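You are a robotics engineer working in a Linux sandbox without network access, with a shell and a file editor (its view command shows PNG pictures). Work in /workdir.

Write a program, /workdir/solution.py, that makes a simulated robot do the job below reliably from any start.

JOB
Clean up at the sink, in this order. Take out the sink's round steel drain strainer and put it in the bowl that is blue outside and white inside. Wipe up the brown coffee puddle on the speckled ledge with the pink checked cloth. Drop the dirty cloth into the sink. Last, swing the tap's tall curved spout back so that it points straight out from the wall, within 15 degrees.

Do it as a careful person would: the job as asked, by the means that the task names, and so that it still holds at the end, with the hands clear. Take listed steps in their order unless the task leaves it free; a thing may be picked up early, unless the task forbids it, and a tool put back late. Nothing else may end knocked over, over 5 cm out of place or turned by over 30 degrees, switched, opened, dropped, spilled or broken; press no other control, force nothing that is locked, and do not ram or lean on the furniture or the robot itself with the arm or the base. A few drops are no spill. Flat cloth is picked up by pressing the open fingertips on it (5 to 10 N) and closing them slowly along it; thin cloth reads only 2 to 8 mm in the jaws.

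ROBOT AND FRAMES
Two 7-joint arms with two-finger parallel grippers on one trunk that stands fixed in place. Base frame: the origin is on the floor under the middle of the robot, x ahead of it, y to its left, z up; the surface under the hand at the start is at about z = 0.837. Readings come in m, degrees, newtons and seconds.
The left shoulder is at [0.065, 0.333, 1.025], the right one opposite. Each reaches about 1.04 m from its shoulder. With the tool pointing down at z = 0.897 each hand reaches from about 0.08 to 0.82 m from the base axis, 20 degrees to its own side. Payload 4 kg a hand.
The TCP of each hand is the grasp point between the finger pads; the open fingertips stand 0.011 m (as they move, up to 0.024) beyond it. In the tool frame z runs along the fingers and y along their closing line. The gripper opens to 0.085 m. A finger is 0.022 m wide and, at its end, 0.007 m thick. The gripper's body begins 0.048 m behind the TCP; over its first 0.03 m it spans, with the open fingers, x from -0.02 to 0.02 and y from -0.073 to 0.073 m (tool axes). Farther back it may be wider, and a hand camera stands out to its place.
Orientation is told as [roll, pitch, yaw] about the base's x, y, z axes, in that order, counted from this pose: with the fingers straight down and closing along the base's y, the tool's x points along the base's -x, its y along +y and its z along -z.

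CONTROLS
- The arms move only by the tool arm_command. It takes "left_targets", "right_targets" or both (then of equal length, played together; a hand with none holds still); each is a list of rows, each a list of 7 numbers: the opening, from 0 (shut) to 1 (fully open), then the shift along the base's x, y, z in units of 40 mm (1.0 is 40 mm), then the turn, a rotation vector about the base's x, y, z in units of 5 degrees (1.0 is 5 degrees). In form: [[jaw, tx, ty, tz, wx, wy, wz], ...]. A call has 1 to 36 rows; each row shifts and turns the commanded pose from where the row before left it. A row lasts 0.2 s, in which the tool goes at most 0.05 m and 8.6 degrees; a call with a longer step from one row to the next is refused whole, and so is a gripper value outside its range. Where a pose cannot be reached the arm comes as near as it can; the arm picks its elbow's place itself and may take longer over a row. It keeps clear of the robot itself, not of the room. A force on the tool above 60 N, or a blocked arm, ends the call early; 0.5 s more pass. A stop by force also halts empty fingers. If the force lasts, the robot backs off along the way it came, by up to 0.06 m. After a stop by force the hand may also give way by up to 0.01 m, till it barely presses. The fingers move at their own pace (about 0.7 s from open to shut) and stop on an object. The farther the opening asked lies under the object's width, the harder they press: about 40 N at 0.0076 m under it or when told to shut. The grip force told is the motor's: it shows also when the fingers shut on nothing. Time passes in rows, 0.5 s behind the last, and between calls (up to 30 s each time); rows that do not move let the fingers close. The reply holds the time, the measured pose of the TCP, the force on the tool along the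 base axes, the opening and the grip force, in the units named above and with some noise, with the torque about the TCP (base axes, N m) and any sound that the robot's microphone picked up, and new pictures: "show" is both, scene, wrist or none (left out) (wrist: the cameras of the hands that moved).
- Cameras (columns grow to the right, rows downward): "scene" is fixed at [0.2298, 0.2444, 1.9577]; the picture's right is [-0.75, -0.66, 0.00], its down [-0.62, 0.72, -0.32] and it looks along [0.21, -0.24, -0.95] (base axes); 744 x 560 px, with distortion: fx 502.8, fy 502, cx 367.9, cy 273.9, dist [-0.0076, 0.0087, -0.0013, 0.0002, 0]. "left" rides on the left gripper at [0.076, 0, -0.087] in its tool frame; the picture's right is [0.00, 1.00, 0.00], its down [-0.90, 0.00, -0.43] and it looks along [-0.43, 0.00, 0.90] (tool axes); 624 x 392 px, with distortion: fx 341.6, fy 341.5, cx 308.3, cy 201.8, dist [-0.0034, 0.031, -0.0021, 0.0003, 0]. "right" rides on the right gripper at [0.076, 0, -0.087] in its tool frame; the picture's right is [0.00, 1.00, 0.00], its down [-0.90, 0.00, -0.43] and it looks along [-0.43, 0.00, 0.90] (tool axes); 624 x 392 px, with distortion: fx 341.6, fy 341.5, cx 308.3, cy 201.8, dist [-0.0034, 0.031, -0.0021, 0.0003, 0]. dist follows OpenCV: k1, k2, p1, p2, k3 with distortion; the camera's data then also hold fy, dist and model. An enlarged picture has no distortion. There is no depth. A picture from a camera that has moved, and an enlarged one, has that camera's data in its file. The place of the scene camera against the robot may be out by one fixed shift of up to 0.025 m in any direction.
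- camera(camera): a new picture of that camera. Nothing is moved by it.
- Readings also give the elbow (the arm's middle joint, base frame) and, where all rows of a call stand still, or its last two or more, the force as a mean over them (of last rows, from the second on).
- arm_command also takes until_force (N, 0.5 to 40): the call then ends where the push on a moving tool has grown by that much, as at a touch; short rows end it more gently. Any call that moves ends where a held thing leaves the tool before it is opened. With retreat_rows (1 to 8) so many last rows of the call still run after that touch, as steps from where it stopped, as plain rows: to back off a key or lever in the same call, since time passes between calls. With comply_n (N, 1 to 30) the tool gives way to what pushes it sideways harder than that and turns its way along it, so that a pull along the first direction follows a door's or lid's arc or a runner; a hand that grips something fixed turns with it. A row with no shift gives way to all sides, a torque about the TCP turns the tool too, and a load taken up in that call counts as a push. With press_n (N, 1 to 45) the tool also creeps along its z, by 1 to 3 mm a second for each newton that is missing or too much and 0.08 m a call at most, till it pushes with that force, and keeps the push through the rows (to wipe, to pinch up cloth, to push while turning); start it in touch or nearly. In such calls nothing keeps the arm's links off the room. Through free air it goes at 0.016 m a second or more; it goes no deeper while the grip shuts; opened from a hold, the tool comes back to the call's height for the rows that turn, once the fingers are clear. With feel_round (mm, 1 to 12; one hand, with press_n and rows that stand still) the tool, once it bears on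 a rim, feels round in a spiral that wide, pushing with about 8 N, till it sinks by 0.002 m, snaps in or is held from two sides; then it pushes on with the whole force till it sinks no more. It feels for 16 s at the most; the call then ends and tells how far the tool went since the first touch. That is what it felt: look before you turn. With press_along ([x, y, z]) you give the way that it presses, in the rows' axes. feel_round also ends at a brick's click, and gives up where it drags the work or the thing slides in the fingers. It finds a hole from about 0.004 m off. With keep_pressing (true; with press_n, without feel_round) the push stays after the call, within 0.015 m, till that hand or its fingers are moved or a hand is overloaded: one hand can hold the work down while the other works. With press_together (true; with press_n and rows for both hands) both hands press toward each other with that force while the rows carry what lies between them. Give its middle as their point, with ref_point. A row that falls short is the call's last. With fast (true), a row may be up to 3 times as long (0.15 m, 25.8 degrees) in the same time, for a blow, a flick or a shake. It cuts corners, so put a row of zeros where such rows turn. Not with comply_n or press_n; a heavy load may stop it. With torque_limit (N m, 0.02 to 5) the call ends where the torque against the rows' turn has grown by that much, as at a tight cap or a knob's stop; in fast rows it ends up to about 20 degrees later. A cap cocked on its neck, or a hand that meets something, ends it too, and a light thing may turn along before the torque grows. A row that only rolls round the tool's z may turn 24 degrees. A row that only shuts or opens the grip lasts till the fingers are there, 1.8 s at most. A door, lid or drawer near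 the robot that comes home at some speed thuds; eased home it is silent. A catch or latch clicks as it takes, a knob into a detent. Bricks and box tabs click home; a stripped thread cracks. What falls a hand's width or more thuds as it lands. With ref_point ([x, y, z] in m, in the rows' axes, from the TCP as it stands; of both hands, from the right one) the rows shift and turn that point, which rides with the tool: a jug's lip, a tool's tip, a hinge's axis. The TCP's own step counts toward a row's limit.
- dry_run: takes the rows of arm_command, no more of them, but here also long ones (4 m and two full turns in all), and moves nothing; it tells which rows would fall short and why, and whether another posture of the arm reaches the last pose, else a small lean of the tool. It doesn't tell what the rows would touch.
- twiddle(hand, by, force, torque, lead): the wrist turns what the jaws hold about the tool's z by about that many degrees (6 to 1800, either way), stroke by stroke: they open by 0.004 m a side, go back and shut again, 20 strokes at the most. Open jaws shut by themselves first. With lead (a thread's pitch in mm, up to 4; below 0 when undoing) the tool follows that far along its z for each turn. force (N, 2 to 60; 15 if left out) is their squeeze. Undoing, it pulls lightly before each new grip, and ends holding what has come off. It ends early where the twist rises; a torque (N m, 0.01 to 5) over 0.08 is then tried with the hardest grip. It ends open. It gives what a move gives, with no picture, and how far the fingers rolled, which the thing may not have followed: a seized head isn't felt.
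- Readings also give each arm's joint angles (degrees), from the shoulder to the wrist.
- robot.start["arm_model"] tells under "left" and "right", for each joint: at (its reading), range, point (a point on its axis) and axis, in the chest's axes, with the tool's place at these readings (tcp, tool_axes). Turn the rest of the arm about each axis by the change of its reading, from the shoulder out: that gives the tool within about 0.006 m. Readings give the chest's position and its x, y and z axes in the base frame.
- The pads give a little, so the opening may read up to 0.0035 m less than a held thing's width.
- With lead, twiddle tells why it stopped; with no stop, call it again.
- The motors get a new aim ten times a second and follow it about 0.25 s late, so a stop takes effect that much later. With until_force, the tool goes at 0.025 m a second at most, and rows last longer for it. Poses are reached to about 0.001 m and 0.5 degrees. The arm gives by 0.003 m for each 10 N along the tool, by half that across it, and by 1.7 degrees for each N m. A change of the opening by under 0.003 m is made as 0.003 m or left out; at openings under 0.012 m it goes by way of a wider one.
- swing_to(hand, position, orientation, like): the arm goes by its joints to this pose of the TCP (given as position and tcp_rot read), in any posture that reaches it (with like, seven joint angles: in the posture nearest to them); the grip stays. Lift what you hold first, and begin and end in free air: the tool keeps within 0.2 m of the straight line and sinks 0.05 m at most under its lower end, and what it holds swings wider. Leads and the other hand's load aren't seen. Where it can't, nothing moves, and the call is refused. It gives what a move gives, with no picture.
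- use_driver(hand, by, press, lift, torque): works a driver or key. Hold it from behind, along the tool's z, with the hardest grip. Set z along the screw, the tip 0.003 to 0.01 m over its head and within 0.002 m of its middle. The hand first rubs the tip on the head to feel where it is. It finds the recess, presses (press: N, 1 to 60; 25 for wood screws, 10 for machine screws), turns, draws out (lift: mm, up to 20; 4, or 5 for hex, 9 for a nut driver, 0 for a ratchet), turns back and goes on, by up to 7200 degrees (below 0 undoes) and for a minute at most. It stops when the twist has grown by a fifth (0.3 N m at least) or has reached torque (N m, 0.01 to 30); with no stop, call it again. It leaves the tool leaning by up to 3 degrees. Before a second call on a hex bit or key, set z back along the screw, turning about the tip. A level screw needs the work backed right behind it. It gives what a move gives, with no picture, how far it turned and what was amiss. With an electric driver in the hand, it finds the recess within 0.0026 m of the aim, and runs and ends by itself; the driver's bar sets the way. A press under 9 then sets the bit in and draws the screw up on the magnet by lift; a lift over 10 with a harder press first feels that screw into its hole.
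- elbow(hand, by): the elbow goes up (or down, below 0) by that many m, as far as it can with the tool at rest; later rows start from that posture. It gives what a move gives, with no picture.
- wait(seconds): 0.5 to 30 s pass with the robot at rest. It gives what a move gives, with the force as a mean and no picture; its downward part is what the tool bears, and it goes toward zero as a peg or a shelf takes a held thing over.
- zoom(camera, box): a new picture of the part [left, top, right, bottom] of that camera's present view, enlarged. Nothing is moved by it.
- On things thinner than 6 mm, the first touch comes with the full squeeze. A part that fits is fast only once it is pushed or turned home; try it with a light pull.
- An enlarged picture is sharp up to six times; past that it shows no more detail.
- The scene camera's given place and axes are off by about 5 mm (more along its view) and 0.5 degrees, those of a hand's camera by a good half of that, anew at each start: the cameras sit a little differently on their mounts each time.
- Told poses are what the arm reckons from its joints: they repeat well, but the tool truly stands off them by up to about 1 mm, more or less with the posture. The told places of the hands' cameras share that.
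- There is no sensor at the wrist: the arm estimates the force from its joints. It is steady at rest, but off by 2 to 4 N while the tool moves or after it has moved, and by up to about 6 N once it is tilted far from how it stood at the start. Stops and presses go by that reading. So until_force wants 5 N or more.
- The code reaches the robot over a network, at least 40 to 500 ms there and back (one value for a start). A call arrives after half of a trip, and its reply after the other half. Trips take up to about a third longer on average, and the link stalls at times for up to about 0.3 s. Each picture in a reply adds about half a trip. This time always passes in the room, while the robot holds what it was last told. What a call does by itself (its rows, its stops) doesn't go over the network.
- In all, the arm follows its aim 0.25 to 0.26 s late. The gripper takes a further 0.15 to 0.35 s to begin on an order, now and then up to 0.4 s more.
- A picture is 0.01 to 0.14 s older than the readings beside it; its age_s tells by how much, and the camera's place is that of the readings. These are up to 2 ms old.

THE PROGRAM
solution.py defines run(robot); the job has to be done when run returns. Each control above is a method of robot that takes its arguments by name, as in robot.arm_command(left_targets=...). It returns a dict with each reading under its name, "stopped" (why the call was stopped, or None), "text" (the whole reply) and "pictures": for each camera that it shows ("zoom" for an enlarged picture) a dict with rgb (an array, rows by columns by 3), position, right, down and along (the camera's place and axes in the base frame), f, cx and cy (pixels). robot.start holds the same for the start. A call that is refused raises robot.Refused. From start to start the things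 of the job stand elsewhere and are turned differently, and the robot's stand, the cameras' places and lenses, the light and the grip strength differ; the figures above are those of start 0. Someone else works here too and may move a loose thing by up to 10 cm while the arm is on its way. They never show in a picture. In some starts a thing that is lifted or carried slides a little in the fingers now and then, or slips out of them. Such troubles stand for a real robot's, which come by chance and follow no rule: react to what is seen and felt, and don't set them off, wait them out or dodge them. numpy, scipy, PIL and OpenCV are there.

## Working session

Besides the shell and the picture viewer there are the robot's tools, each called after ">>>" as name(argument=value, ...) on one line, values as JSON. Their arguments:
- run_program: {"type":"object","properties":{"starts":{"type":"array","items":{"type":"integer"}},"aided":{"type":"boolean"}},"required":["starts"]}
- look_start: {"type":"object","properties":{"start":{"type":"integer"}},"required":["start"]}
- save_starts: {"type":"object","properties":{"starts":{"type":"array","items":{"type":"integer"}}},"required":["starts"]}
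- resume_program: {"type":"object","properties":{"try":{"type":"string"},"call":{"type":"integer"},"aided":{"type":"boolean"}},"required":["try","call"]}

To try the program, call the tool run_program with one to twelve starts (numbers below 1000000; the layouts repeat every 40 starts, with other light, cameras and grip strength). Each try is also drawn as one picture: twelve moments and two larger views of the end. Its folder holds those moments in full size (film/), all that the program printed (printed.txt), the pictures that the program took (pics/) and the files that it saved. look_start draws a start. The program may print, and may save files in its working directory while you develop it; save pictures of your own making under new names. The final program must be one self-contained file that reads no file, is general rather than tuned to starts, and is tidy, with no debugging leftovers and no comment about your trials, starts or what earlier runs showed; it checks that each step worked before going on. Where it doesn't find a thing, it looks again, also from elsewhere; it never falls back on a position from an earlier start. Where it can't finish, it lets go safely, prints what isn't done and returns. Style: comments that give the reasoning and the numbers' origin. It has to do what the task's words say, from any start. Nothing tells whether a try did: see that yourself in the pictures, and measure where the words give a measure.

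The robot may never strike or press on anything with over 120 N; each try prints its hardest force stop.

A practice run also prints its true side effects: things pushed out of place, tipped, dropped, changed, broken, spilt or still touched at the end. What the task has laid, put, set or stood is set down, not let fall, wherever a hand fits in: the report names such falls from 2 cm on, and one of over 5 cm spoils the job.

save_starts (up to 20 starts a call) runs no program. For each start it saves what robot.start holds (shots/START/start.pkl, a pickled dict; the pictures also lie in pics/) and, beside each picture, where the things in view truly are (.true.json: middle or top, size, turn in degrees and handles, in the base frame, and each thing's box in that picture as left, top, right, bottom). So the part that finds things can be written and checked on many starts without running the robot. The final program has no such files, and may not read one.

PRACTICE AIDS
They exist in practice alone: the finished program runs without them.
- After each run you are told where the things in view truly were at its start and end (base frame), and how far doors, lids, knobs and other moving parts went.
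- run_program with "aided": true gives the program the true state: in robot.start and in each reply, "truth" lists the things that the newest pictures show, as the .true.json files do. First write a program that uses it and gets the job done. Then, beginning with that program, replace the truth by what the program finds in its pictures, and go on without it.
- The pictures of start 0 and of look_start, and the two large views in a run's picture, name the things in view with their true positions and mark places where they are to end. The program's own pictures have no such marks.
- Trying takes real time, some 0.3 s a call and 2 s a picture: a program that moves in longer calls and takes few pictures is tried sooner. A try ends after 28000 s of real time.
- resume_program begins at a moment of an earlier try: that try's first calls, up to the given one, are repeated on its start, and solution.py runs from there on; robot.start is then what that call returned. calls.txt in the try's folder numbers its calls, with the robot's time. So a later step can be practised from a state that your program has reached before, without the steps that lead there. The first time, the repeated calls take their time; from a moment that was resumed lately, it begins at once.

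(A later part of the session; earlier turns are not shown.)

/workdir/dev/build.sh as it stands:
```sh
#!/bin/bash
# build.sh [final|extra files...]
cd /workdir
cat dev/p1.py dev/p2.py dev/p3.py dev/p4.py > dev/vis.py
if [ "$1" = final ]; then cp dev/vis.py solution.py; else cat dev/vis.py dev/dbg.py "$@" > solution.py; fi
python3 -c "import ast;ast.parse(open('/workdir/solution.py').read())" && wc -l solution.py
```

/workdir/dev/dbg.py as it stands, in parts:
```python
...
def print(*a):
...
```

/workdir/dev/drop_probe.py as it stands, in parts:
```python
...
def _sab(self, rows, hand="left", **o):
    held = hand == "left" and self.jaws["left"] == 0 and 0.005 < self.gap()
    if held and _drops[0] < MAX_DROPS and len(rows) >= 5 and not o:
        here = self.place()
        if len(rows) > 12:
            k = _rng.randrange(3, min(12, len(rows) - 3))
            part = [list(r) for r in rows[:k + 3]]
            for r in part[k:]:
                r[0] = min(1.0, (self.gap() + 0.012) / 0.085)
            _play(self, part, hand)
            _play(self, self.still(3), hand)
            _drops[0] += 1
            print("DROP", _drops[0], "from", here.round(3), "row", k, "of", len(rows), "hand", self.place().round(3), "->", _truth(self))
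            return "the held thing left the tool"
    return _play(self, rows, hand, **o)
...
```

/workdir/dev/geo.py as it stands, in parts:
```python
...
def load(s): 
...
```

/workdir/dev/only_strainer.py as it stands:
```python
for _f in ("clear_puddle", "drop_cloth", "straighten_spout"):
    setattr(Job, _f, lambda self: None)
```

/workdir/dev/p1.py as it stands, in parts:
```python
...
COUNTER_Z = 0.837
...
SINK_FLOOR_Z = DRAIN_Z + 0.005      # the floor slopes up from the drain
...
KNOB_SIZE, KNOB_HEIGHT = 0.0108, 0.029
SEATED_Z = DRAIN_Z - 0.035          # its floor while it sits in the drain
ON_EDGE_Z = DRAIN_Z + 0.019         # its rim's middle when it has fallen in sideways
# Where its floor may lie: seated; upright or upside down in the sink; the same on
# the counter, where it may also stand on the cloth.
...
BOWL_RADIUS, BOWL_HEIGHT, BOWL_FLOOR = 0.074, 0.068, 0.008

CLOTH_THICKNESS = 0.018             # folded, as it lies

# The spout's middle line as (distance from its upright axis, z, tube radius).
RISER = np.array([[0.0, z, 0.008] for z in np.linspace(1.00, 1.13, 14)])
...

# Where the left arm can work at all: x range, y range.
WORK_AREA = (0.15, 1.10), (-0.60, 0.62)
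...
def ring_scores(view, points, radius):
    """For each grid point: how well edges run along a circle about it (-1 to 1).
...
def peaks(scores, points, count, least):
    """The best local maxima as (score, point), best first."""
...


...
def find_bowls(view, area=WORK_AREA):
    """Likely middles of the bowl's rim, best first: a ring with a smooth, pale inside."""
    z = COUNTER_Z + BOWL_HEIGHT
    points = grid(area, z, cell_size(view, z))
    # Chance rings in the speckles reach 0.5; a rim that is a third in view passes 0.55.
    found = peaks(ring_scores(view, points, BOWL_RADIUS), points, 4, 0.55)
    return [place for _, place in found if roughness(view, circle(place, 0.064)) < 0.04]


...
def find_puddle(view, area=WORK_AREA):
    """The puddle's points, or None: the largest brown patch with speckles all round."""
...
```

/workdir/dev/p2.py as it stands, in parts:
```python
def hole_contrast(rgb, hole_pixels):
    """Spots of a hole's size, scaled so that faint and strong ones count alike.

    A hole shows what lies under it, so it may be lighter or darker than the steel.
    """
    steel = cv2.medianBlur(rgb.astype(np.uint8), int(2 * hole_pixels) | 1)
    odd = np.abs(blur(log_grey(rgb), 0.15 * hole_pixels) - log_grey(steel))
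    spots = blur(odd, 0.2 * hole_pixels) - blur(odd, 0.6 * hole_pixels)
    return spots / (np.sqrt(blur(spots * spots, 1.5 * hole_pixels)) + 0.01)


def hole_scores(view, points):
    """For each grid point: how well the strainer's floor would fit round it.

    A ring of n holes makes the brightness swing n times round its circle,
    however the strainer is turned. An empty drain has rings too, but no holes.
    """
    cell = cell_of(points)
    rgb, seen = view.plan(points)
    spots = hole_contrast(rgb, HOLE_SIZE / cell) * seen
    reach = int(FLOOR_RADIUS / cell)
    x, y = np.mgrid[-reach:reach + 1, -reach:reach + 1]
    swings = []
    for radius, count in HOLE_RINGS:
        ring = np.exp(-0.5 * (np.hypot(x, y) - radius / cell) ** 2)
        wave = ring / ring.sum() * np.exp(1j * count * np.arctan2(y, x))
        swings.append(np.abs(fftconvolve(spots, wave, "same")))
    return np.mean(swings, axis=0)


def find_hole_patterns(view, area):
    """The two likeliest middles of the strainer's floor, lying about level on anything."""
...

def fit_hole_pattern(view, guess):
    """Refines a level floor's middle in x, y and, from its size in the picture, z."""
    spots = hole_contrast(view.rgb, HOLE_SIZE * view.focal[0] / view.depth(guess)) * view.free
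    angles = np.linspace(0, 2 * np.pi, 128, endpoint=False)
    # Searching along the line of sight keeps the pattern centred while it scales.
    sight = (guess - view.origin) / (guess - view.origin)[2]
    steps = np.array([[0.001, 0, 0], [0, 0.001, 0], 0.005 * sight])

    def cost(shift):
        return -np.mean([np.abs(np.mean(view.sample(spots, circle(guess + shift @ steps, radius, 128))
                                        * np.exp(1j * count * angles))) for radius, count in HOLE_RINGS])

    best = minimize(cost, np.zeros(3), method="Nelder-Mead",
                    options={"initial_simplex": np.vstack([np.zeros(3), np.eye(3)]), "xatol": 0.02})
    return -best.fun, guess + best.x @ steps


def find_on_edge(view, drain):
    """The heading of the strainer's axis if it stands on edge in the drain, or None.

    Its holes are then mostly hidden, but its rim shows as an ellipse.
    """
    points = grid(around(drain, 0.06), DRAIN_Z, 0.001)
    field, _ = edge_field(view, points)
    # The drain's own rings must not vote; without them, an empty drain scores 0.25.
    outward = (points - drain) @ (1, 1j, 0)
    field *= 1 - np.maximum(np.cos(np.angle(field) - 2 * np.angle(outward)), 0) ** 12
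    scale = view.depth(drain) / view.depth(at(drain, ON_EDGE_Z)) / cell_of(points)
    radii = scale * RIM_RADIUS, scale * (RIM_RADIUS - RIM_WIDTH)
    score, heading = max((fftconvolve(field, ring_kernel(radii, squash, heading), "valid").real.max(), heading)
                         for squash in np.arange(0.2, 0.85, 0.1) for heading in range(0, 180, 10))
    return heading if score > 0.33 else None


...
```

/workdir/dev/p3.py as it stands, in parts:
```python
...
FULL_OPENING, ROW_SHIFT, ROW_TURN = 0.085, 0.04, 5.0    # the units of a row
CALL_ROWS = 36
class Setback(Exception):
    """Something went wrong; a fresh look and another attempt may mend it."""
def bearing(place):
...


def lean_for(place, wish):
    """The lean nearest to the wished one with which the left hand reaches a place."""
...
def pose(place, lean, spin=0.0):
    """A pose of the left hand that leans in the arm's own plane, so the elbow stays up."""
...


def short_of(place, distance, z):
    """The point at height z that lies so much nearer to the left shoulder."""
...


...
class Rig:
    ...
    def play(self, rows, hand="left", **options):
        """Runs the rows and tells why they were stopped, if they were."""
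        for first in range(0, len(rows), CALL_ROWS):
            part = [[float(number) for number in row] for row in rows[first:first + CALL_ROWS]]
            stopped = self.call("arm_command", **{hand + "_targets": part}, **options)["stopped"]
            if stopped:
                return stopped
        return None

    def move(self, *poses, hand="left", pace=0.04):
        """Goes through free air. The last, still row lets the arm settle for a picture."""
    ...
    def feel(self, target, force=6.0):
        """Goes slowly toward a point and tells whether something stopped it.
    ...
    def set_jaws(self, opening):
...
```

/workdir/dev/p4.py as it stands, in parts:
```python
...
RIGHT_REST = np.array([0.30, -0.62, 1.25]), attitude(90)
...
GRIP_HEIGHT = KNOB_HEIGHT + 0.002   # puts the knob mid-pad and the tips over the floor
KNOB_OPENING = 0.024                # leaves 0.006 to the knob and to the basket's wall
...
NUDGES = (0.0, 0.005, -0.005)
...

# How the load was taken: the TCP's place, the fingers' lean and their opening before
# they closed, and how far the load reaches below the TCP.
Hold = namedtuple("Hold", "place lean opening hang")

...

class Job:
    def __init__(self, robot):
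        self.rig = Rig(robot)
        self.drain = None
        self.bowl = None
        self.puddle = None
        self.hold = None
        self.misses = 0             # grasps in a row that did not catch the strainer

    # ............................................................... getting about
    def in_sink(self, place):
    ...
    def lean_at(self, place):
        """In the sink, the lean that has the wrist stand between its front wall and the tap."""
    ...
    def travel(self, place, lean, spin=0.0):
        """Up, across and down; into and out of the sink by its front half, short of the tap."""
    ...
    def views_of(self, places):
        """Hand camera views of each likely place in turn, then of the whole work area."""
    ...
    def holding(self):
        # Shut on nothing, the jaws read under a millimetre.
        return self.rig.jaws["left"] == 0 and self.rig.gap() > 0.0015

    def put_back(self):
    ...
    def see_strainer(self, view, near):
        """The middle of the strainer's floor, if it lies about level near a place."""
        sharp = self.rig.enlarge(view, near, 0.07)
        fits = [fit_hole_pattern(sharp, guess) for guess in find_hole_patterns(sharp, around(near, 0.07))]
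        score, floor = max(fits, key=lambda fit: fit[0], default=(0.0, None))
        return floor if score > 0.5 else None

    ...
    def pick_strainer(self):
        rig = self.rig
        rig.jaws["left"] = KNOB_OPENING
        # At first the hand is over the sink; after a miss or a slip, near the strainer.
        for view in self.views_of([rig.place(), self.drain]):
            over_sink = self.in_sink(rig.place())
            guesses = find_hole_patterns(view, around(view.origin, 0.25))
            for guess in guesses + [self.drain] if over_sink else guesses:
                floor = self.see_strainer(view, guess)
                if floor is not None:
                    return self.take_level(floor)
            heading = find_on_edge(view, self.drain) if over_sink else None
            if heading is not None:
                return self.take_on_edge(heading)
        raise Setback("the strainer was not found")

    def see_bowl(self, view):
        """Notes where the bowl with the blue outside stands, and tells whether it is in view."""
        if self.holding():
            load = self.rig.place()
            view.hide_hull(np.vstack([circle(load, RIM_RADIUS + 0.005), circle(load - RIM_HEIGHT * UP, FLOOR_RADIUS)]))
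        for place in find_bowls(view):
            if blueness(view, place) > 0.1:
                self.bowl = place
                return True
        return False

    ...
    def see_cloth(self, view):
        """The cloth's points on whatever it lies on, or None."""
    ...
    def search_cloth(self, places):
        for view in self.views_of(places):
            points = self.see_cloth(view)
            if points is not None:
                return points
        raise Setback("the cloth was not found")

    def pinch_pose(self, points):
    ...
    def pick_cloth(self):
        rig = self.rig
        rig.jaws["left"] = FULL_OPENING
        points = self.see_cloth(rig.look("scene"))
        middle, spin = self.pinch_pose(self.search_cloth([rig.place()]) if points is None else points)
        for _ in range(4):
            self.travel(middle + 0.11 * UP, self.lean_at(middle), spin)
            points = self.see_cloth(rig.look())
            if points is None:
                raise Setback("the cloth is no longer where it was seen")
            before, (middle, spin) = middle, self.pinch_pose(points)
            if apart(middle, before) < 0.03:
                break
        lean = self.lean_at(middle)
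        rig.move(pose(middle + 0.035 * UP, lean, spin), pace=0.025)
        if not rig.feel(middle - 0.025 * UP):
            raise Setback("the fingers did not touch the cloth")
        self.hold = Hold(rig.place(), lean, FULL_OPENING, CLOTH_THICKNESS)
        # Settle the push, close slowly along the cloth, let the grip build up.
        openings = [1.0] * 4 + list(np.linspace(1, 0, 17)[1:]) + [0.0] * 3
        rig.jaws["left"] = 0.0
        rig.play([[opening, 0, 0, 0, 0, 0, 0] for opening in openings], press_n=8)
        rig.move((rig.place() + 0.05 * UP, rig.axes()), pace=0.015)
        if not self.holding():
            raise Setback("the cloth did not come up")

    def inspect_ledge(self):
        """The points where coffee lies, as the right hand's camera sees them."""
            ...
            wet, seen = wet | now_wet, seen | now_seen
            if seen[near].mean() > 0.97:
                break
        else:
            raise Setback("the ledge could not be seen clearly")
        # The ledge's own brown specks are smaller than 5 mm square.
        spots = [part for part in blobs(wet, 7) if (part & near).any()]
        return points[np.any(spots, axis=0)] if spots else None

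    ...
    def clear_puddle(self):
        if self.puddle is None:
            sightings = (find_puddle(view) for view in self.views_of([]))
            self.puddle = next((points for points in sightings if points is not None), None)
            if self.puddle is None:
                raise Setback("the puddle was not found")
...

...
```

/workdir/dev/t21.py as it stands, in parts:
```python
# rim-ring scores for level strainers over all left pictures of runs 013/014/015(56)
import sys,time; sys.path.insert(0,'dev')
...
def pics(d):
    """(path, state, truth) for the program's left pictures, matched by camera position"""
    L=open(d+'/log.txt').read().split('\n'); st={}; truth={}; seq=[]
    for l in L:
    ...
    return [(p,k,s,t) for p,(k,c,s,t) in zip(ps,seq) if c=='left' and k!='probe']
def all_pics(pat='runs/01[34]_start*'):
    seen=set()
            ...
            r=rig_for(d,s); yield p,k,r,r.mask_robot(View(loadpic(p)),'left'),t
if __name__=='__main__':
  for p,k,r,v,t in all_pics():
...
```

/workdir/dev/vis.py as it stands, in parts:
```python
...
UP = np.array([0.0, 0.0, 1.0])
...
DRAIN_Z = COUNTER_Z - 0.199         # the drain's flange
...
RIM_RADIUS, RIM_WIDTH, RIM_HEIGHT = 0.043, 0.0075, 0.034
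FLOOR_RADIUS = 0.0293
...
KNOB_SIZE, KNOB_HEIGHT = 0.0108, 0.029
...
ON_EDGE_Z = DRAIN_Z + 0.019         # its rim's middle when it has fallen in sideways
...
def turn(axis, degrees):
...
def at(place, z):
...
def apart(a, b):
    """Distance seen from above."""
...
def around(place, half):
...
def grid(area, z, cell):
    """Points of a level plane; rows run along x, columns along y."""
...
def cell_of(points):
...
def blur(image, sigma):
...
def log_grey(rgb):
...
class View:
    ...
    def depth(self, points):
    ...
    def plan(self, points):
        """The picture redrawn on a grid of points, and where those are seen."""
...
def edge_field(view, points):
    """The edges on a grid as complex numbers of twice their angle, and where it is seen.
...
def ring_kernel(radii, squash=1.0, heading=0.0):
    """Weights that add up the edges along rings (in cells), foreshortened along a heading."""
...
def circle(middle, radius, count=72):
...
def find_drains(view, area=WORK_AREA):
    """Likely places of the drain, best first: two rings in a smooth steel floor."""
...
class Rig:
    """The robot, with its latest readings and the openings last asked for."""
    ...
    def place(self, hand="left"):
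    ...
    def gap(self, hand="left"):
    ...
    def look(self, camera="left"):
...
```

```bash
cd /workdir && python3 - <<'E'
s=open('dev/p2.py').read()
old=s[s.index('    steel = cv2.medianBlur'):s.index('def hole_scores')]
new='''    steel = cv2.medianBlur(rgb.astype(np.uint8), int(2 * hole_pixels) | 1)
    odd = np.abs(blur(log_grey(rgb), 0.15 * hole_pixels) - log_grey(steel))
    odd /= odd + 0.2        # keeps the floor's dark edge from drowning the holes next to it
    spots = blur(odd, 0.2 * hole_pixels) - blur(odd, 0.6 * hole_pixels)
    return spots / (np.sqrt(blur(spots * spots, hole_pixels)) + 0.015)


'''
open('dev/p2.py','w').write(s.replace(old,new))
E
dev/build.sh >/dev/null; cat > dev/t24.py <<'E'
import sys,time,pickle,os; sys.path.insert(0,'dev')
from t21 import *
if not os.path.exists('dev/look.pkl'):
    D=[]
    for p,k,r,v,t in all_pics('runs/01[34]_start*'):
        if k!='camera' or r.gap()<.02 or abs(r.place()[2]-.975)>.01 or r.place()[0]<.6: continue
        L=open(p.split('/pics')[0]+'/log.txt').read()
        dr=np.array([float(x) for x in re.findall(r'find_drains -> \(\[([^\]]*)\]',L)[1].split()])
        s0=ast.literal_eval(L.split('truth:')[1].split('\n')[0].strip()); s0=[x for x in s0 if x[0]=='strainer']
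        D.append((p,v,dr,t['strainer'],s0[0][1] if s0 else dr))
    pickle.dump(D,open('dev/look.pkl','wb'))
D=pickle.load(open('dev/look.pkl','rb'))
def wedge(view,drain,show=None,sub=0,floor_edge=True):
    points=grid(around(drain,.07),DRAIN_Z,.001)
    rgb,seen=view.plan(points)
    g=blur(log_grey(rgb),.6); g-=sub*blur(g,2.0)
    gx,gy=np.gradient(g)
    strength=blur(gx*gx+gy*gy,1.5 if sub else .8)+.02**2
    field=(blur(gx*gx-gy*gy,.8)+2j*blur(gx*gy,.8))/strength*seen
    field/=np.maximum(np.abs(field),1)
    outward=(points-drain)@(1,1j,0)
    field*=1-np.maximum(np.cos(np.angle(field)-2*np.angle(outward)),0)**12
    knob=at(drain,DRAIN_Z+.016); best=[]
    for tilt in range(30,75,5):
        for h in range(0,360,10):
            R=turn('z',h)@turn('y',tilt)
            loops=np.stack([circle((z-KNOB_HEIGHT)*UP,r,60) for r,z in ((RIM_RADIUS,RIM_HEIGHT),(RIM_RADIUS-RIM_WIDTH,RIM_HEIGHT),(FLOOR_RADIUS,0))[:2+floor_edge]])@R.T+knob
            ok=loops[...,2]>DRAIN_Z-.004
            sight=loops-view.origin; flat=(view.origin+sight*((DRAIN_Z-view.origin[2])/sight[...,2:])-points[0,0])@(1,1j,0)/.001
            t=np.roll(flat,1,1)-np.roll(flat,-1,1)
            sh=np.mgrid[-4:5,-4:5].reshape(2,-1,1)
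            f=field[np.rint(flat.real[ok]).astype(int)+sh[0],np.rint(flat.imag[ok]).astype(int)+sh[1]]
            sc=-(f*np.conj(t[ok])**2/np.abs(t[ok])**2).real.mean(-1)
            k=sc.argmax(); best.append((round(float(sc[k]),2),tilt,h,tuple(sh[:,k,0].tolist()),loops))
    return max(best,key=lambda b:b[0])
if __name__=='__main__':
  for kw in (dict(sub=0),dict(sub=1),dict(sub=1,floor_edge=False)):
    T=[];F=[];seen=set()
    for p,v,dr,(_,c,tilt,_),s0 in D:
        key=(p[:16],tuple(np.round(c,2)),tilt)
        if key in seen: continue
        seen.add(key)
        b=wedge(v,dr,**kw); tag=p[5:].replace('_start','/').replace('pics/','')[:-9]
        if 30<tilt<70 and apart(c,dr)<.02: T.append((b[0],tag,(tilt,b[1]),(int(np.degrees(np.arctan2(s0[1]-c[1],s0[0]-c[0]))%360),b[2]),b[3]))
        else: F.append((b[0],tag,tilt,int(1000*apart(c,dr))))
    print(kw); [print('  T',x) for x in T]; print('  F',sorted(F)[::-1][:6])
E
python3 dev/t24.py | cut -c1-260
```

```text
{'sub': 0}
  T (0.51, '013/40/062', (65, 65), (203, 200), (-1, -4))
  T (0.4, '013/41/025', (54, 40), (186, 10), (-2, -2))
  T (0.46, '013/47/041', (46, 45), (69, 80), (0, -3))
  T (0.57, '014/49/043', (54, 55), (310, 310), (-3, 3))
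  T (0.43, '014/53/043', (36, 45), (180, 140), (3, -4))
  T (0.54, '014/54/028', (49, 55), (345, 340), (0, -3))
  F [(0.41, '013/44/025', 165, 15), (0.38, '014/53/009', 0, 6), (0.38, '014/50/010', 0, 8), (0.38, '014/49/009', 0, 4), (0.36, '014/54/010', 0, 9), (0.36, '014/52/009', 0, 4)]
{'sub': 1}
  T (0.41, '013/40/062', (65, 65), (203, 200), (-2, -2))
  T (0.35, '013/41/025', (54, 45), (186, 10), (-2, -2))
  T (0.38, '013/47/041', (46, 45), (69, 80), (2, -3))
  T (0.45, '014/49/043', (54, 55), (310, 310), (-3, 2))
  T (0.28, '014/53/043', (36, 35), (180, 160), (4, -2))
  T (0.43, '014/54/028', (49, 50), (345, 350), (0, -2))
  F [(0.36, '013/44/025', 165, 15), (0.26, '014/49/009', 0, 4), (0.25, '014/53/009', 0, 6), (0.24, '014/48/009', 0, 4), (0.23, '014/52/009', 0, 4), (0.23, '014/50/010', 0, 8)]
{'sub': 1, 'floor_edge': False}
  T (0.47, '013/40/062', (65, 65), (203, 200), (-2, -1))
  T (0.4, '013/41/025', (54, 45), (186, 10), (-2, -2))
  T (0.44, '013/47/041', (46, 55), (69, 240), (2, -1))
  T (0.49, '014/49/043', (54, 55), (310, 310), (-3, 2))
  T (0.28, '014/53/043', (36, 35), (180, 220), (-2, -2))
  T (0.48, '014/54/028', (49, 50), (345, 350), (0, -2))
  F [(0.42, '013/44/025', 165, 15), (0.29, '014/49/009', 0, 4), (0.27, '013/42/046', 179, 29), (0.26, '014/48/009', 0, 4), (0.25, '014/53/009', 0, 6), (0.25, '014/50/010', 0, 8)]
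```

```bash
cd /workdir && cat > dev/t25.py <<'E'
from t24 import *
def onedge(view,drain,cell=.001,pw=12,half=.06,lo=.2,hi=.85):
    points = grid(around(drain, half), DRAIN_Z, cell)
    field, _ = edge_field(view, points)
    outward = (points - drain) @ (1, 1j, 0)
    field *= 1 - np.maximum(np.cos(np.angle(field) - 2 * np.angle(outward)), 0) ** pw
    scale = view.depth(drain) / view.depth(at(drain, ON_EDGE_Z)) / cell_of(points)
    radii = scale * RIM_RADIUS, scale * (RIM_RADIUS - RIM_WIDTH)
    return max((round(float(fftconvolve(field, ring_kernel(radii, squash, heading), "valid").real.max()),2), heading,round(float(squash),1))
                         for squash in np.arange(lo, hi, 0.1) for heading in range(0, 180, 10))
for kw in (dict(),dict(pw=40),dict(hi=.75),dict(pw=4)):
    T=[];F=[];seen=set()
    for p,v,dr,(_,c,tilt,_),s0 in D:
        key=(p[:16],tuple(np.round(c,2)),tilt)
        if key in seen: continue
        seen.add(key)
        dr=at(s0,DRAIN_Z); d2=find_drains(v,around(dr,.08)); dr=d2[0] if d2 else dr
        b=onedge(v,dr,**kw); tag=p[5:].replace('_start','/').replace('pics/','')[:-9]
        if 30<tilt<70 and apart(c,dr)<.02: T.append((b[0],tilt,int(np.degrees(np.arctan2(s0[1]-c[1],s0[0]-c[0]))%180),b[1],b[2],len(d2)))
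        else: F.append((b[0],tilt,int(1000*apart(c,dr))))
    print(kw,'\n  T',T,'\n  F',sorted(F)[::-1][:9])
E
cd /workdir && PYTHONPATH=dev python3 dev/t25.py | cut -c1-260
```

```text
Traceback (most recent call last):
  File "/workdir/dev/t25.py", line 1, in <module>
    from t24 import *
  File "/workdir/dev/t24.py", line 2, in <module>
    from t21 import *
  File "/workdir/dev/t21.py", line 3, in <module>
    from t15 import *
  File "/workdir/dev/t15.py", line 4, in <module>
    from geo import *; import vis
    ^^^^^^^^^^^^^^^^^
  File "/workdir/dev/geo.py", line 1, in <module>
    import pickle,json,cv2,numpy as np
ModuleNotFoundError: No module named 'cv2'
```

```bash
cd /workdir && python3 dev/t25.py | cut -c1-260
```

```text
{} 
  T [(0.55, 65, 23, 20, 0.5, 1), (0.41, 54, 6, 10, 0.6, 1), (0.53, 46, 69, 70, 0.6, 1), (0.54, 54, 130, 130, 0.4, 1), (0.38, 36, 0, 20, 0.7, 1), (0.58, 49, 165, 170, 0.4, 1)] 
  F [(0.44, 2, 40), (0.4, 179, 25), (0.38, 2, 59), (0.38, 2, 51), (0.37, 0, 6), (0.36, 0, 8), (0.35, 0, 7), (0.35, 0, 4), (0.35, 0, 1)]
{'pw': 40} 
  T [(0.63, 65, 23, 20, 0.5, 1), (0.52, 54, 6, 10, 0.6, 1), (0.65, 46, 69, 70, 0.6, 1), (0.62, 54, 130, 130, 0.5, 1), (0.52, 36, 0, 20, 0.7, 1), (0.63, 49, 165, 170, 0.4, 1)] 
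  F [(0.58, 0, 8), (0.54, 0, 6), (0.54, 0, 1), (0.53, 0, 7), (0.53, 0, 4), (0.53, 0, 4), (0.53, 0, 4), (0.51, 0, 3), (0.51, 0, 2)]
{'hi': 0.75} 
  T [(0.55, 65, 23, 20, 0.5, 1), (0.41, 54, 6, 10, 0.6, 1), (0.53, 46, 69, 70, 0.6, 1), (0.54, 54, 130, 130, 0.4, 1), (0.38, 36, 0, 20, 0.7, 1), (0.58, 49, 165, 170, 0.4, 1)] 
  F [(0.44, 2, 40), (0.38, 2, 59), (0.38, 2, 51), (0.37, 0, 6), (0.36, 179, 25), (0.35, 0, 8), (0.35, 0, 7), (0.35, 0, 4), (0.35, 0, 1)]
{'pw': 4} 
  T [(0.46, 65, 23, 20, 0.4, 1), (0.28, 54, 6, 10, 0.6, 1), (0.38, 46, 69, 70, 0.6, 1), (0.47, 54, 130, 130, 0.3, 1), (0.25, 36, 0, 0, 0.6, 1), (0.49, 49, 165, 170, 0.4, 1)] 
  F [(0.43, 2, 40), (0.37, 2, 51), (0.36, 2, 59), (0.31, 1, 48), (0.3, 178, 54), (0.29, 179, 25), (0.27, 2, 75), (0.21, 0, 6), (0.2, 73, 100)]
```

```bash
cd /workdir && cp dev/p4.py dev/p4_v2.py && python3 - <<'E'
def sub(path, old, new):
    s=open(path).read(); assert s.count(old)==1,(path,old,s.count(old)); open(path,'w').write(s.replace(old,new))
sub('dev/p1.py','''ON_EDGE_Z = DRAIN_Z + 0.019         # its rim's middle when it has fallen in sideways
''','''# Fallen into the drain aslant, it wedges with its knob in the middle, however it leans.
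WEDGED_KNOB_Z, WEDGED_RIM_Z = DRAIN_Z + 0.016, DRAIN_Z + 0.019
''')
sub('dev/p2.py','''def fit_hole_pattern(''','''def find_rims(view, area):
    """Likely middles of the strainer's floor, by its rim alone.

    Steel seen through holes in steel may be too faint to show from afar.
    """
    found = []
    for z in (SINK_FLOOR_Z, COUNTER_Z):
        points = grid(area, z + RIM_HEIGHT, 0.001)
        scores = np.minimum(*(ring_scores(view, points, r) for r in (RIM_RADIUS, RIM_RADIUS - RIM_WIDTH)))
        found += [at(place, z) for _, place in peaks(scores, points, 3, RING_SCORE)]
    return found


def fit_hole_pattern(''')
sub('dev/p2.py','''def find_on_edge(view, drain):
    """The heading of the strainer's axis if it stands on edge in the drain, or None.
''','''def find_wedged(view, drain):
    """The heading (0 to 180) of the strainer's axis if it is wedged in the drain, or None.
''')
sub('dev/p2.py','ON_EDGE_Z','WEDGED_RIM_Z')
sub('dev/p1.py','''    # Chance rings in the speckles reach 0.5; a rim that is a third in view passes 0.55.
    found = peaks(ring_scores(view, points, BOWL_RADIUS), points, 4, 0.55)
''','''    found = peaks(ring_scores(view, points, BOWL_RADIUS), points, 4, RING_SCORE)
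''')
sub('dev/p1.py','''# Where the left arm can work at all''','''# Chance rings in the ledge's speckles score up to 0.5; a rim that is a third in view, more.
RING_SCORE = 0.55

# Where the left arm can work at all''')
p='dev/p4.py'
sub(p,'''# How the load was taken: the TCP's place, the fingers' lean and their opening before
# they closed, and how far the load reaches below the TCP.
Hold = namedtuple("Hold", "place lean opening hang")''','''# How a load is taken: the TCP's place, the fingers' lean, their opening before and
# after they close, and how far the load reaches below the TCP.
Hold = namedtuple("Hold", "place lean opening width hang")''')
sub(p,'''        # Shut on nothing, the jaws read under a millimetre.
        return self.rig.jaws["left"] == 0 and self.rig.gap() > 0.0015
''','''        """Whether the jaws are shut on the part that they were meant to take."""
        return self.rig.jaws["left"] == 0 and self.rig.gap() > 0.55 * self.hold.width
''')
s=open(p).read()
a=s.index('        return floor if score > 0.5 else None'); b=s.index('    def see_bowl(')
s=s[:a]+'''        # Faint or partly hidden holes still score over 0.5, other things under 0.35.
        return floor if score > 0.43 else None

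    def grasp_strainer(self, hold, spin=0.0, nudge_axis=1):
        """Comes down round a part of the strainer, closes on it and lifts it free."""
        rig = self.rig
        _, axes = pose(hold.place, hold.lean, spin)
        grip = hold.place + NUDGES[self.misses % len(NUDGES)] * axes[:, nudge_axis]
        rig.jaws["left"] = hold.opening
        self.travel(grip + 0.055 * UP, hold.lean, spin)
        if rig.feel(grip, 8.0):
            rig.move((rig.place() + 0.004 * UP, rig.axes()))
        self.hold = hold._replace(place=rig.place(), hang=hold.hang + rig.place()[2] - grip[2])
        rig.set_jaws(0.0)
        if not self.holding() or rig.gap() > 1.6 * hold.width:
            self.misses += 1
            rig.set_jaws(hold.opening)
            raise Setback("the fingers missed the strainer")
        self.misses = 0
        rig.move((rig.place() + 0.065 * UP, rig.axes()), pace=0.012)
        if not self.holding():
            raise Setback("the strainer did not come up with the fingers")

    def close_in(self, floor):
        """Hovers over a level strainer till it stays where it was seen; None if it is lost."""
        for _ in range(3):
            slope = np.tan(np.radians(self.lean_at(floor)))
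            # From here its floor shows just beyond the fingertips.
            self.travel(short_of(floor, 0.1 * slope - 0.014, floor[2] + 0.1), self.lean_at(floor))
            floor, before = self.see_strainer(self.rig.look(), floor), floor
            if floor is None or apart(floor, before) < 0.02:
                break
        return floor

    def take_level(self, floor):
        """Takes an upright strainer by its knob, an upturned one round its basket."""
        # The picture tells the height to 0.01 only: enough to tell how the strainer rests.
        ground = COUNTER_Z if floor[2] > COUNTER_Z - 0.05 else SINK_FLOOR_Z
        if floor[2] < DRAIN_Z - 0.013:
            ground, self.drain = SEATED_Z, at(floor, DRAIN_Z)
        grip, lean = at(floor, ground + GRIP_HEIGHT), self.lean_at(floor)
        if floor[2] > ground + RIM_HEIGHT - 0.005:
            self.grasp_strainer(Hold(grip, lean, FULL_OPENING, 2 * FLOOR_RADIUS, GRIP_HEIGHT))
        else:
            # Leaning fingertips stand beyond the TCP; they belong mid-basket.
            grip = short_of(grip, 0.014 * np.tan(np.radians(lean)), grip[2])
            self.grasp_strainer(Hold(grip, lean, KNOB_OPENING, KNOB_SIZE, GRIP_HEIGHT))

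    def take_wedged(self, heading):
        """Reaches straight down past the raised side of the rim for the knob."""
        knob = at(self.drain, WEDGED_KNOB_Z)
        hold = Hold(knob, lean_for(knob, 0), KNOB_OPENING, KNOB_SIZE, RIM_RADIUS)
        self.grasp_strainer(hold, spin=(heading - bearing(knob) + 90) % 180 - 90, nudge_axis=0)

    def pick_strainer(self):
        rig = self.rig
        rig.jaws["left"] = KNOB_OPENING
        # At first the hand is over the sink; after a miss or a slip, near the strainer.
        for view in self.views_of([rig.place(), self.drain]):
            over_sink, area = self.in_sink(rig.place()), around(view.origin, 0.25)
            guesses = find_hole_patterns(view, area) + find_rims(view, area)
            floor = first(self.see_strainer(view, guess) for guess in guesses)
            floor = None if floor is None else self.close_in(floor)
            if floor is not None:
                return self.take_level(floor)
            heading = find_wedged(view, self.drain) if over_sink else None
            if heading is not None:
                return self.take_wedged(heading)
        raise Setback("the strainer was not found")

'''+s[b:]
open(p,'w').write(s)
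sub(p,'''class Job:
''','''def first(sightings):
    """The first sighting that is not None; no more of them are made than that takes."""
    return next((sighting for sighting in sightings if sighting is not None), None)


class Job:
''')
sub(p,'''            sightings = (find_puddle(view) for view in self.views_of([]))
            self.puddle = next((points for points in sightings if points is not None), None)
''','''            self.puddle = first(find_puddle(view) for view in self.views_of([]))
''')
sub(p,'''        for view in self.views_of(places):
            points = self.see_cloth(view)
            if points is not None:
                return points
        raise Setback("the cloth was not found")
''','''        points = first(self.see_cloth(view) for view in self.views_of(places))
        if points is None:
            raise Setback("the cloth was not found")
        return points
''')
sub(p,'Hold(rig.place(), lean, FULL_OPENING, CLOTH_THICKNESS)','Hold(rig.place(), lean, FULL_OPENING, CLOTH_FOLD, CLOTH_THICKNESS)')
sub('dev/p1.py','''CLOTH_THICKNESS = 0.018             # folded, as it lies
''','''CLOTH_THICKNESS = 0.018             # folded, as it lies
CLOTH_FOLD = 0.003                  # a single layer of it, pinched up
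''')
sub(p,'''            if seen[near].mean() > 0.97:
                break
        else:
            raise Setback("the ledge could not be seen clearly")
''','''            if seen[near].mean() > 0.97:
                break
        rig.move(RIGHT_REST, hand="right")
        if seen[near].mean() <= 0.97:
            raise Setback("the ledge could not be seen clearly")
''')
sub('dev/p3.py','''        for first in range(0, len(rows), CALL_ROWS):
            part = [[float(number) for number in row] for row in rows[first:first + CALL_ROWS]]''','''        for start in range(0, len(rows), CALL_ROWS):
            part = [[float(number) for number in row] for row in rows[start:start + CALL_ROWS]]''')
sub('dev/dbg.py','find_on_edge','find_wedged find_rims')
E
sed -i 's/k = _rng.randrange(3, min(12, len(rows) - 3))/k = _rng.randrange(2, min(9, len(rows) - 3))/' dev/drop_probe.py
dev/build.sh dev/only_strainer.py dev/drop_probe.py
```

```text
1177 solution.py
```

```bash
cd /workdir && cat > dev/resume_patch.py <<'E'


# ===== dev only: a resumed run lacks the arm model and the other hand's readings =====
import pickle as _pickle
_init = Rig.__init__
def _resumed(self, robot):
    _init(self, robot)
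    base = _pickle.load(open("/workdir/shots/0/start.pkl", "rb"))
    self.told = {**base, **self.told}
Rig.__init__ = _resumed
E
for t in 014_start49 014_start53 014_start54 014_start50 014_start51 014_start48 013_start40 013_start41 013_start47 013_start44; do echo $t $(grep -n "scene" runs/$t/calls.txt | cut -d: -f2- | awk '{print $1}' | tr '\n' ' '); done; sed -n 36,44p runs/014_start49/calls.txt | cut -c1-150; dev/build.sh dev/only_strainer.py dev/resume_patch.py
```

```text
014_start49
014_start53
014_start54
014_start50
014_start51
014_start48
013_start40
013_start41
013_start47
013_start44
36 50.1 s camera
37 51.4 s arm_command
38 51.5 s camera
39 52.3 s zoom
40 56.1 s arm_command
41 58.7 s arm_command
42 60.0 s arm_command
43 61.1 s arm_command
44 63.1 s arm_command
1158 solution.py
```

```bash
cd /workdir && python3 - <<'E'
import re
for t in "014_start49 014_start53 014_start54 014_start50 014_start51 014_start48 013_start40 013_start41 013_start47 013_start44".split():
    L=open(f'runs/{t}/log.txt').read().split('\n'); C=[l.split() for l in open(f'runs/{t}/calls.txt') if l[0].isdigit()]
    for i,l in enumerate(L):
        if '** DROP' in l:
            tt=[re.search(r' t=([\d.]+)',x) for x in L[:i]]; tt=float([m for m in tt if m][-1][1])
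            n=[c for c in C if abs(float(c[1])-tt)<.06 and c[3]=='arm_command']
            print(t,n[-1][0] if n else None,tt,l.split('->')[1])
E
```

```text
014_start49 19 33.0  [([0.744, 0.25, 0.66], 2)]
014_start49 34 49.9  [([0.787, 0.258, 0.647], 54)]
014_start53 19 35.9  [([0.743, 0.315, 0.66], 2)]
014_start53 34 53.8  [([0.8, 0.301, 0.646], 36)]
014_start54 19 40.2  [([0.785, 0.203, 0.646], 49)]
014_start54 31 61.8  [([0.803, 0.154, 0.66], 1)]
014_start50 19 43.4  [([0.874, 0.278, 0.661], 2)]
014_start51 19 41.0  [([0.867, 0.252, 0.66], 178)]
014_start51 34 64.1  [([0.773, 0.2, 0.662], 2)]
014_start48 19 34.8  [([0.944, 0.19, 0.662], 2)]
013_start40 18 39.2  [([0.793, 0.25, 0.62], 0)]
013_start40 32 63.0  [([0.736, 0.269, 0.66], 2)]
013_start40 47 85.2  [([0.802, 0.255, 0.649], 65)]
013_start41 18 33.8  [([0.802, 0.302, 0.647], 54)]
013_start47 18 31.4  [([0.793, 0.202, 0.62], 0)]
013_start47 32 49.1  [([0.79, 0.193, 0.646], 46)]
013_start44 18 31.9  [([0.799, 0.195, 0.657], 165)]
```

>>> resume_program(try="014_start49", call=34, aided=true)

```text
start 49: the program ran to its end; ended at 93 s after 31 calls; force stops 0; side effects: none; picture: runs/016_start49/film.png
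truly, at the start (base frame, m): sink strainer middle [0.793, 0.251, 0.62], turned -78.0 degrees; cereal bowl middle [0.441, -0.127, 0.871], turned -71.0 degrees; checked cloth middle [0.562, 0.163, 0.847], its own corners [[0.491, 0.113, 0.848], [0.487, 0.195, 0.842], [0.487, 0.197, 0.855], [0.484, 0.13, 0.852]], 19% lying open; sink top [0.789, 0.254, 0.643], turned -90.0 degrees; tap spout middle [0.999, 0.253, 1.075], turned to 45.0 degrees (shut 0.0, open 60.0)
truly, at the end (base frame, m): sink strainer middle [0.442, -0.127, 0.863], turned 124.0 degrees; cereal bowl middle [0.441, -0.127, 0.871], turned -71.0 degrees; checked cloth middle [0.562, 0.163, 0.847], its own corners [[0.491, 0.113, 0.848], [0.487, 0.195, 0.842], [0.487, 0.197, 0.855], [0.484, 0.13, 0.852]], 19% lying open; sink top [0.789, 0.254, 0.643], turned -90.0 degrees; tap spout middle [0.999, 0.253, 1.075], turned to 45.0 degrees (shut 0.0, open 60.0); cleaner spray trigger middle [0.37, -0.769, 1.014], turned to -0.0 degrees (shut 0.0, open 22.0); cleaner spray head middle [0.392, -0.778, 0.953], turned -20.0 degrees; nozzle cap middle [0.415, -0.884, 1.031], turned -110.0 degrees; cleaner spray bottle middle [0.41, -0.784, 0.921], turned -20.0 degrees; top counter drawer middle [0.437, -0.364, 0.685], slid to 0.0 (shut 0.0, open 0.38); sponge middle [0.29, -0.674, 0.853]; mug middle [0.288, -0.776, 0.884], turned 70.0 degrees; sink plug middle [0.405, -0.674, 0.851], turned -90.0 degrees; washing-up liquid middle [0.415, -0.884, 0.935], turned -110.0 degrees
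truly, parts that move: tap spout turns from 0 (shut) to 60 (open) degrees: 45 at the start, 45 to 45 on the way, 45 at the end; tap nozzle turns from 0 (shut) to 28 (open) degrees: -0 at the start, -0 to -0 on the way, -0 at the end; tap hose turns from 0 (shut) to 22 (open) degrees: -0 at the start, -0 to -0 on the way, -0 at the end; tap lever turns from 0 (shut) to 90 (open) degrees: 0 at the start, 0 to 0 on the way, 0 at the end; cleaner spray trigger turns from 0 (shut) to 22 (open) degrees: -0 at the start, -0 to -0 on the way, -0 at the end; top counter drawer slides from 0 (shut) to 380 (open) mm: 0 at the start, 0 to 0 on the way, 0 at the end
Done: find the sink
Done: put the strainer in the bowl
Done: wipe up the puddle
Done: drop the cloth into the sink
Done: swing the spout straight
```

>>> resume_program(try="014_start53", call=34, aided=true)

```text
start 53: the program ran to its end; ended at 92 s after 26 calls; force stops 0; side effects: strainer was dropped, not set down; picture: runs/017_start53/film.png
truly, at the start (base frame, m): sink strainer middle [0.793, 0.301, 0.62], turned -78.0 degrees; cereal bowl middle [0.375, -0.253, 0.871], turned 93.0 degrees; checked cloth middle [0.562, 0.213, 0.847], its own corners [[0.491, 0.163, 0.848], [0.487, 0.245, 0.842], [0.487, 0.247, 0.855], [0.484, 0.18, 0.852]], 19% lying open; sink top [0.789, 0.304, 0.643], turned -90.0 degrees; tap spout middle [0.999, 0.303, 1.075], turned to 45.0 degrees (shut 0.0, open 60.0)
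truly, at the end (base frame, m): sink strainer middle [0.377, -0.254, 0.863], turned -18.0 degrees; cereal bowl middle [0.375, -0.253, 0.871], turned 93.0 degrees; checked cloth middle [0.562, 0.213, 0.847], its own corners [[0.491, 0.163, 0.848], [0.487, 0.245, 0.842], [0.487, 0.247, 0.855], [0.484, 0.18, 0.852]], 19% lying open; sink top [0.789, 0.304, 0.643], turned -90.0 degrees; tap spout middle [0.999, 0.303, 1.075], turned to 45.0 degrees (shut 0.0, open 60.0); cleaner spray head middle [0.392, -0.721, 0.953], turned -20.0 degrees; cleaner spray trigger middle [0.37, -0.712, 1.014], turned to -0.0 degrees (shut 0.0, open 22.0); nozzle cap middle [0.415, -0.827, 1.031], turned -110.0 degrees; top counter drawer middle [0.437, -0.314, 0.685], slid to 0.0 (shut 0.0, open 0.38); cleaner spray bottle middle [0.41, -0.727, 0.921], turned -20.0 degrees; mug middle [0.288, -0.719, 0.884], turned 70.0 degrees; sponge middle [0.29, -0.617, 0.853]; sink plug middle [0.405, -0.617, 0.851], turned -90.0 degrees; washing-up liquid middle [0.415, -0.827, 0.935], turned -110.0 degrees; tumbler middle [0.29, -0.834, 0.883], turned -90.0 degrees
truly, parts that move: tap spout turns from 0 (shut) to 60 (open) degrees: 45 at the start, 45 to 45 on the way, 45 at the end; tap nozzle turns from 0 (shut) to 28 (open) degrees: -0 at the start, -0 to -0 on the way, -0 at the end; tap hose turns from 0 (shut) to 22 (open) degrees: -0 at the start, -0 to -0 on the way, -0 at the end; tap lever turns from 0 (shut) to 90 (open) degrees: 0 at the start, 0 to 0 on the way, 0 at the end; top counter drawer slides from 0 (shut) to 380 (open) mm: 0 at the start, 0 to 0 on the way, 0 at the end; middle counter drawer slides from 0 (shut) to 380 (open) mm: 0 at the start, 0 to 0 on the way, 0 at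 the end; cleaner spray trigger turns from 0 (shut) to 22 (open) degrees: -0 at the start, -0 to -0 on the way, -0 at the end
Done: find the sink
Done: put the strainer in the bowl
Done: wipe up the puddle
Done: drop the cloth into the sink
Done: swing the spout straight
```

>>> resume_program(try="013_start40", call=47, aided=true)

```text
start 40: the program ran to its end; ended at 179 s after 51 calls; force stops 0; side effects: strainer was dropped, not set down; picture: runs/018_start40/film.png
truly, at the start (base frame, m): sink strainer middle [0.793, 0.251, 0.62], turned -78.0 degrees; cereal bowl middle [0.273, -0.178, 0.871], turned 0.0 degrees; checked cloth middle [0.562, 0.163, 0.847], its own corners [[0.491, 0.113, 0.848], [0.487, 0.195, 0.842], [0.487, 0.197, 0.855], [0.484, 0.13, 0.852]], 19% lying open; sink top [0.789, 0.254, 0.643], turned -90.0 degrees; tap spout middle [0.999, 0.253, 1.075], turned to 45.0 degrees (shut 0.0, open 60.0)
truly, at the end (base frame, m): sink strainer middle [0.273, -0.178, 0.863], turned -172.0 degrees; cereal bowl middle [0.273, -0.178, 0.871], turned 0.0 degrees; checked cloth middle [0.562, 0.163, 0.847], its own corners [[0.491, 0.113, 0.848], [0.487, 0.195, 0.842], [0.487, 0.197, 0.855], [0.484, 0.13, 0.852]], 19% lying open; sink top [0.789, 0.254, 0.643], turned -90.0 degrees; tap spout middle [0.999, 0.253, 1.075], turned to 45.0 degrees (shut 0.0, open 60.0); cleaner spray trigger middle [0.37, -0.775, 1.014], turned to -0.0 degrees (shut 0.0, open 22.0); cleaner spray head middle [0.392, -0.784, 0.953], turned -20.0 degrees; nozzle cap middle [0.415, -0.89, 1.031], turned -110.0 degrees; cleaner spray bottle middle [0.41, -0.79, 0.921], turned -20.0 degrees; sponge middle [0.29, -0.68, 0.853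]; top counter drawer middle [0.437, -0.364, 0.685], slid to 0.0 (shut 0.0, open 0.38); mug middle [0.288, -0.782, 0.884], turned 70.0 degrees; sink plug middle [0.405, -0.68, 0.851], turned -90.0 degrees; washing-up liquid middle [0.415, -0.89, 0.935], turned -110.0 degrees
truly, parts that move: tap spout turns from 0 (shut) to 60 (open) degrees: 45 at the start, 45 to 45 on the way, 45 at the end; cleaner spray trigger turns from 0 (shut) to 22 (open) degrees: -0 at the start, -0 to -0 on the way, -0 at the end; tap nozzle turns from 0 (shut) to 28 (open) degrees: -0 at the start, -0 to -0 on the way, -0 at the end; tap hose turns from 0 (shut) to 22 (open) degrees: -0 at the start, -0 to -0 on the way, -0 at the end; tap lever turns from 0 (shut) to 90 (open) degrees: 0 at the start, 0 to 0 on the way, 0 at the end; top counter drawer slides from 0 (shut) to 380 (open) mm: 0 at the start, 0 to 0 on the way, 0 at the end
Done: find the sink
Trying again: the fingers missed the strainer
Trying again: the fingers missed the strainer
Done: put the strainer in the bowl
Done: wipe up the puddle
Done: drop the cloth into the sink
Done: swing the spout straight
```

>>> resume_program(try="014_start50", call=19, aided=true)

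```text
start 50: the program ran to its end; ended at 179 s after 83 calls; force stops 0; side effects: none; picture: runs/019_start50/film.png
truly, at the start (base frame, m): sink strainer middle [0.793, 0.251, 0.62], turned -78.0 degrees; cereal bowl middle [0.298, -0.01, 0.871], turned 161.0 degrees; checked cloth middle [0.562, 0.163, 0.847], its own corners [[0.491, 0.113, 0.848], [0.487, 0.195, 0.842], [0.487, 0.197, 0.855], [0.484, 0.13, 0.852]], 19% lying open; sink top [0.789, 0.254, 0.643], turned -90.0 degrees; tap spout middle [0.999, 0.253, 1.075], turned to 45.0 degrees (shut 0.0, open 60.0)
truly, at the end (base frame, m): sink strainer middle [0.301, -0.015, 0.865], turned 103.0 degrees; cereal bowl middle [0.299, -0.011, 0.871], turned 161.0 degrees; checked cloth middle [0.562, 0.163, 0.847], its own corners [[0.491, 0.113, 0.848], [0.487, 0.195, 0.842], [0.487, 0.197, 0.855], [0.484, 0.13, 0.852]], 19% lying open; sink top [0.789, 0.254, 0.643], turned -90.0 degrees; tap spout middle [0.999, 0.253, 1.075], turned to 45.0 degrees (shut 0.0, open 60.0); cleaner spray head middle [0.392, -0.658, 0.953], turned -20.0 degrees; cleaner spray trigger middle [0.37, -0.649, 1.014], turned to -0.0 degrees (shut 0.0, open 22.0); nozzle cap middle [0.415, -0.764, 1.031], turned -110.0 degrees; cleaner spray bottle middle [0.41, -0.664, 0.921], turned -20.0 degrees; mug middle [0.288, -0.657, 0.884], turned 70.0 degrees; washing-up liquid middle [0.415, -0.764, 0.935], turned -110.0 degrees; sponge middle [0.29, -0.554, 0.853]; tumbler middle [0.29, -0.771, 0.883], turned -90.0 degrees; sink plug middle [0.405, -0.554, 0.851], turned -90.0 degrees
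truly, parts that move: tap spout turns from 0 (shut) to 60 (open) degrees: 45 at the start, 45 to 45 on the way, 45 at the end; cleaner spray trigger turns from 0 (shut) to 22 (open) degrees: -0 at the start, -0 to -0 on the way, -0 at the end; tap nozzle turns from 0 (shut) to 28 (open) degrees: -0 at the start, -0 to -0 on the way, -0 at the end; tap hose turns from 0 (shut) to 22 (open) degrees: -0 at the start, -0 to -0 on the way, -0 at the end; tap lever turns from 0 (shut) to 90 (open) degrees: 0 at the start, 0 to 0 on the way, 0 at the end; top counter drawer slides from 0 (shut) to 380 (open) mm: 0 at the start, 0 to 0 on the way, 0 at the end; right sink cupboard door turns from 0 (shut) to 100 (open) degrees: 0 at the start, 0 to 0 on the way, 0 at the end
Done: find the sink
Trying again: the strainer was not found
Trying again: the strainer was not found
Done: put the strainer in the bowl
Done: wipe up the puddle
Done: drop the cloth into the sink
Done: swing the spout straight
```

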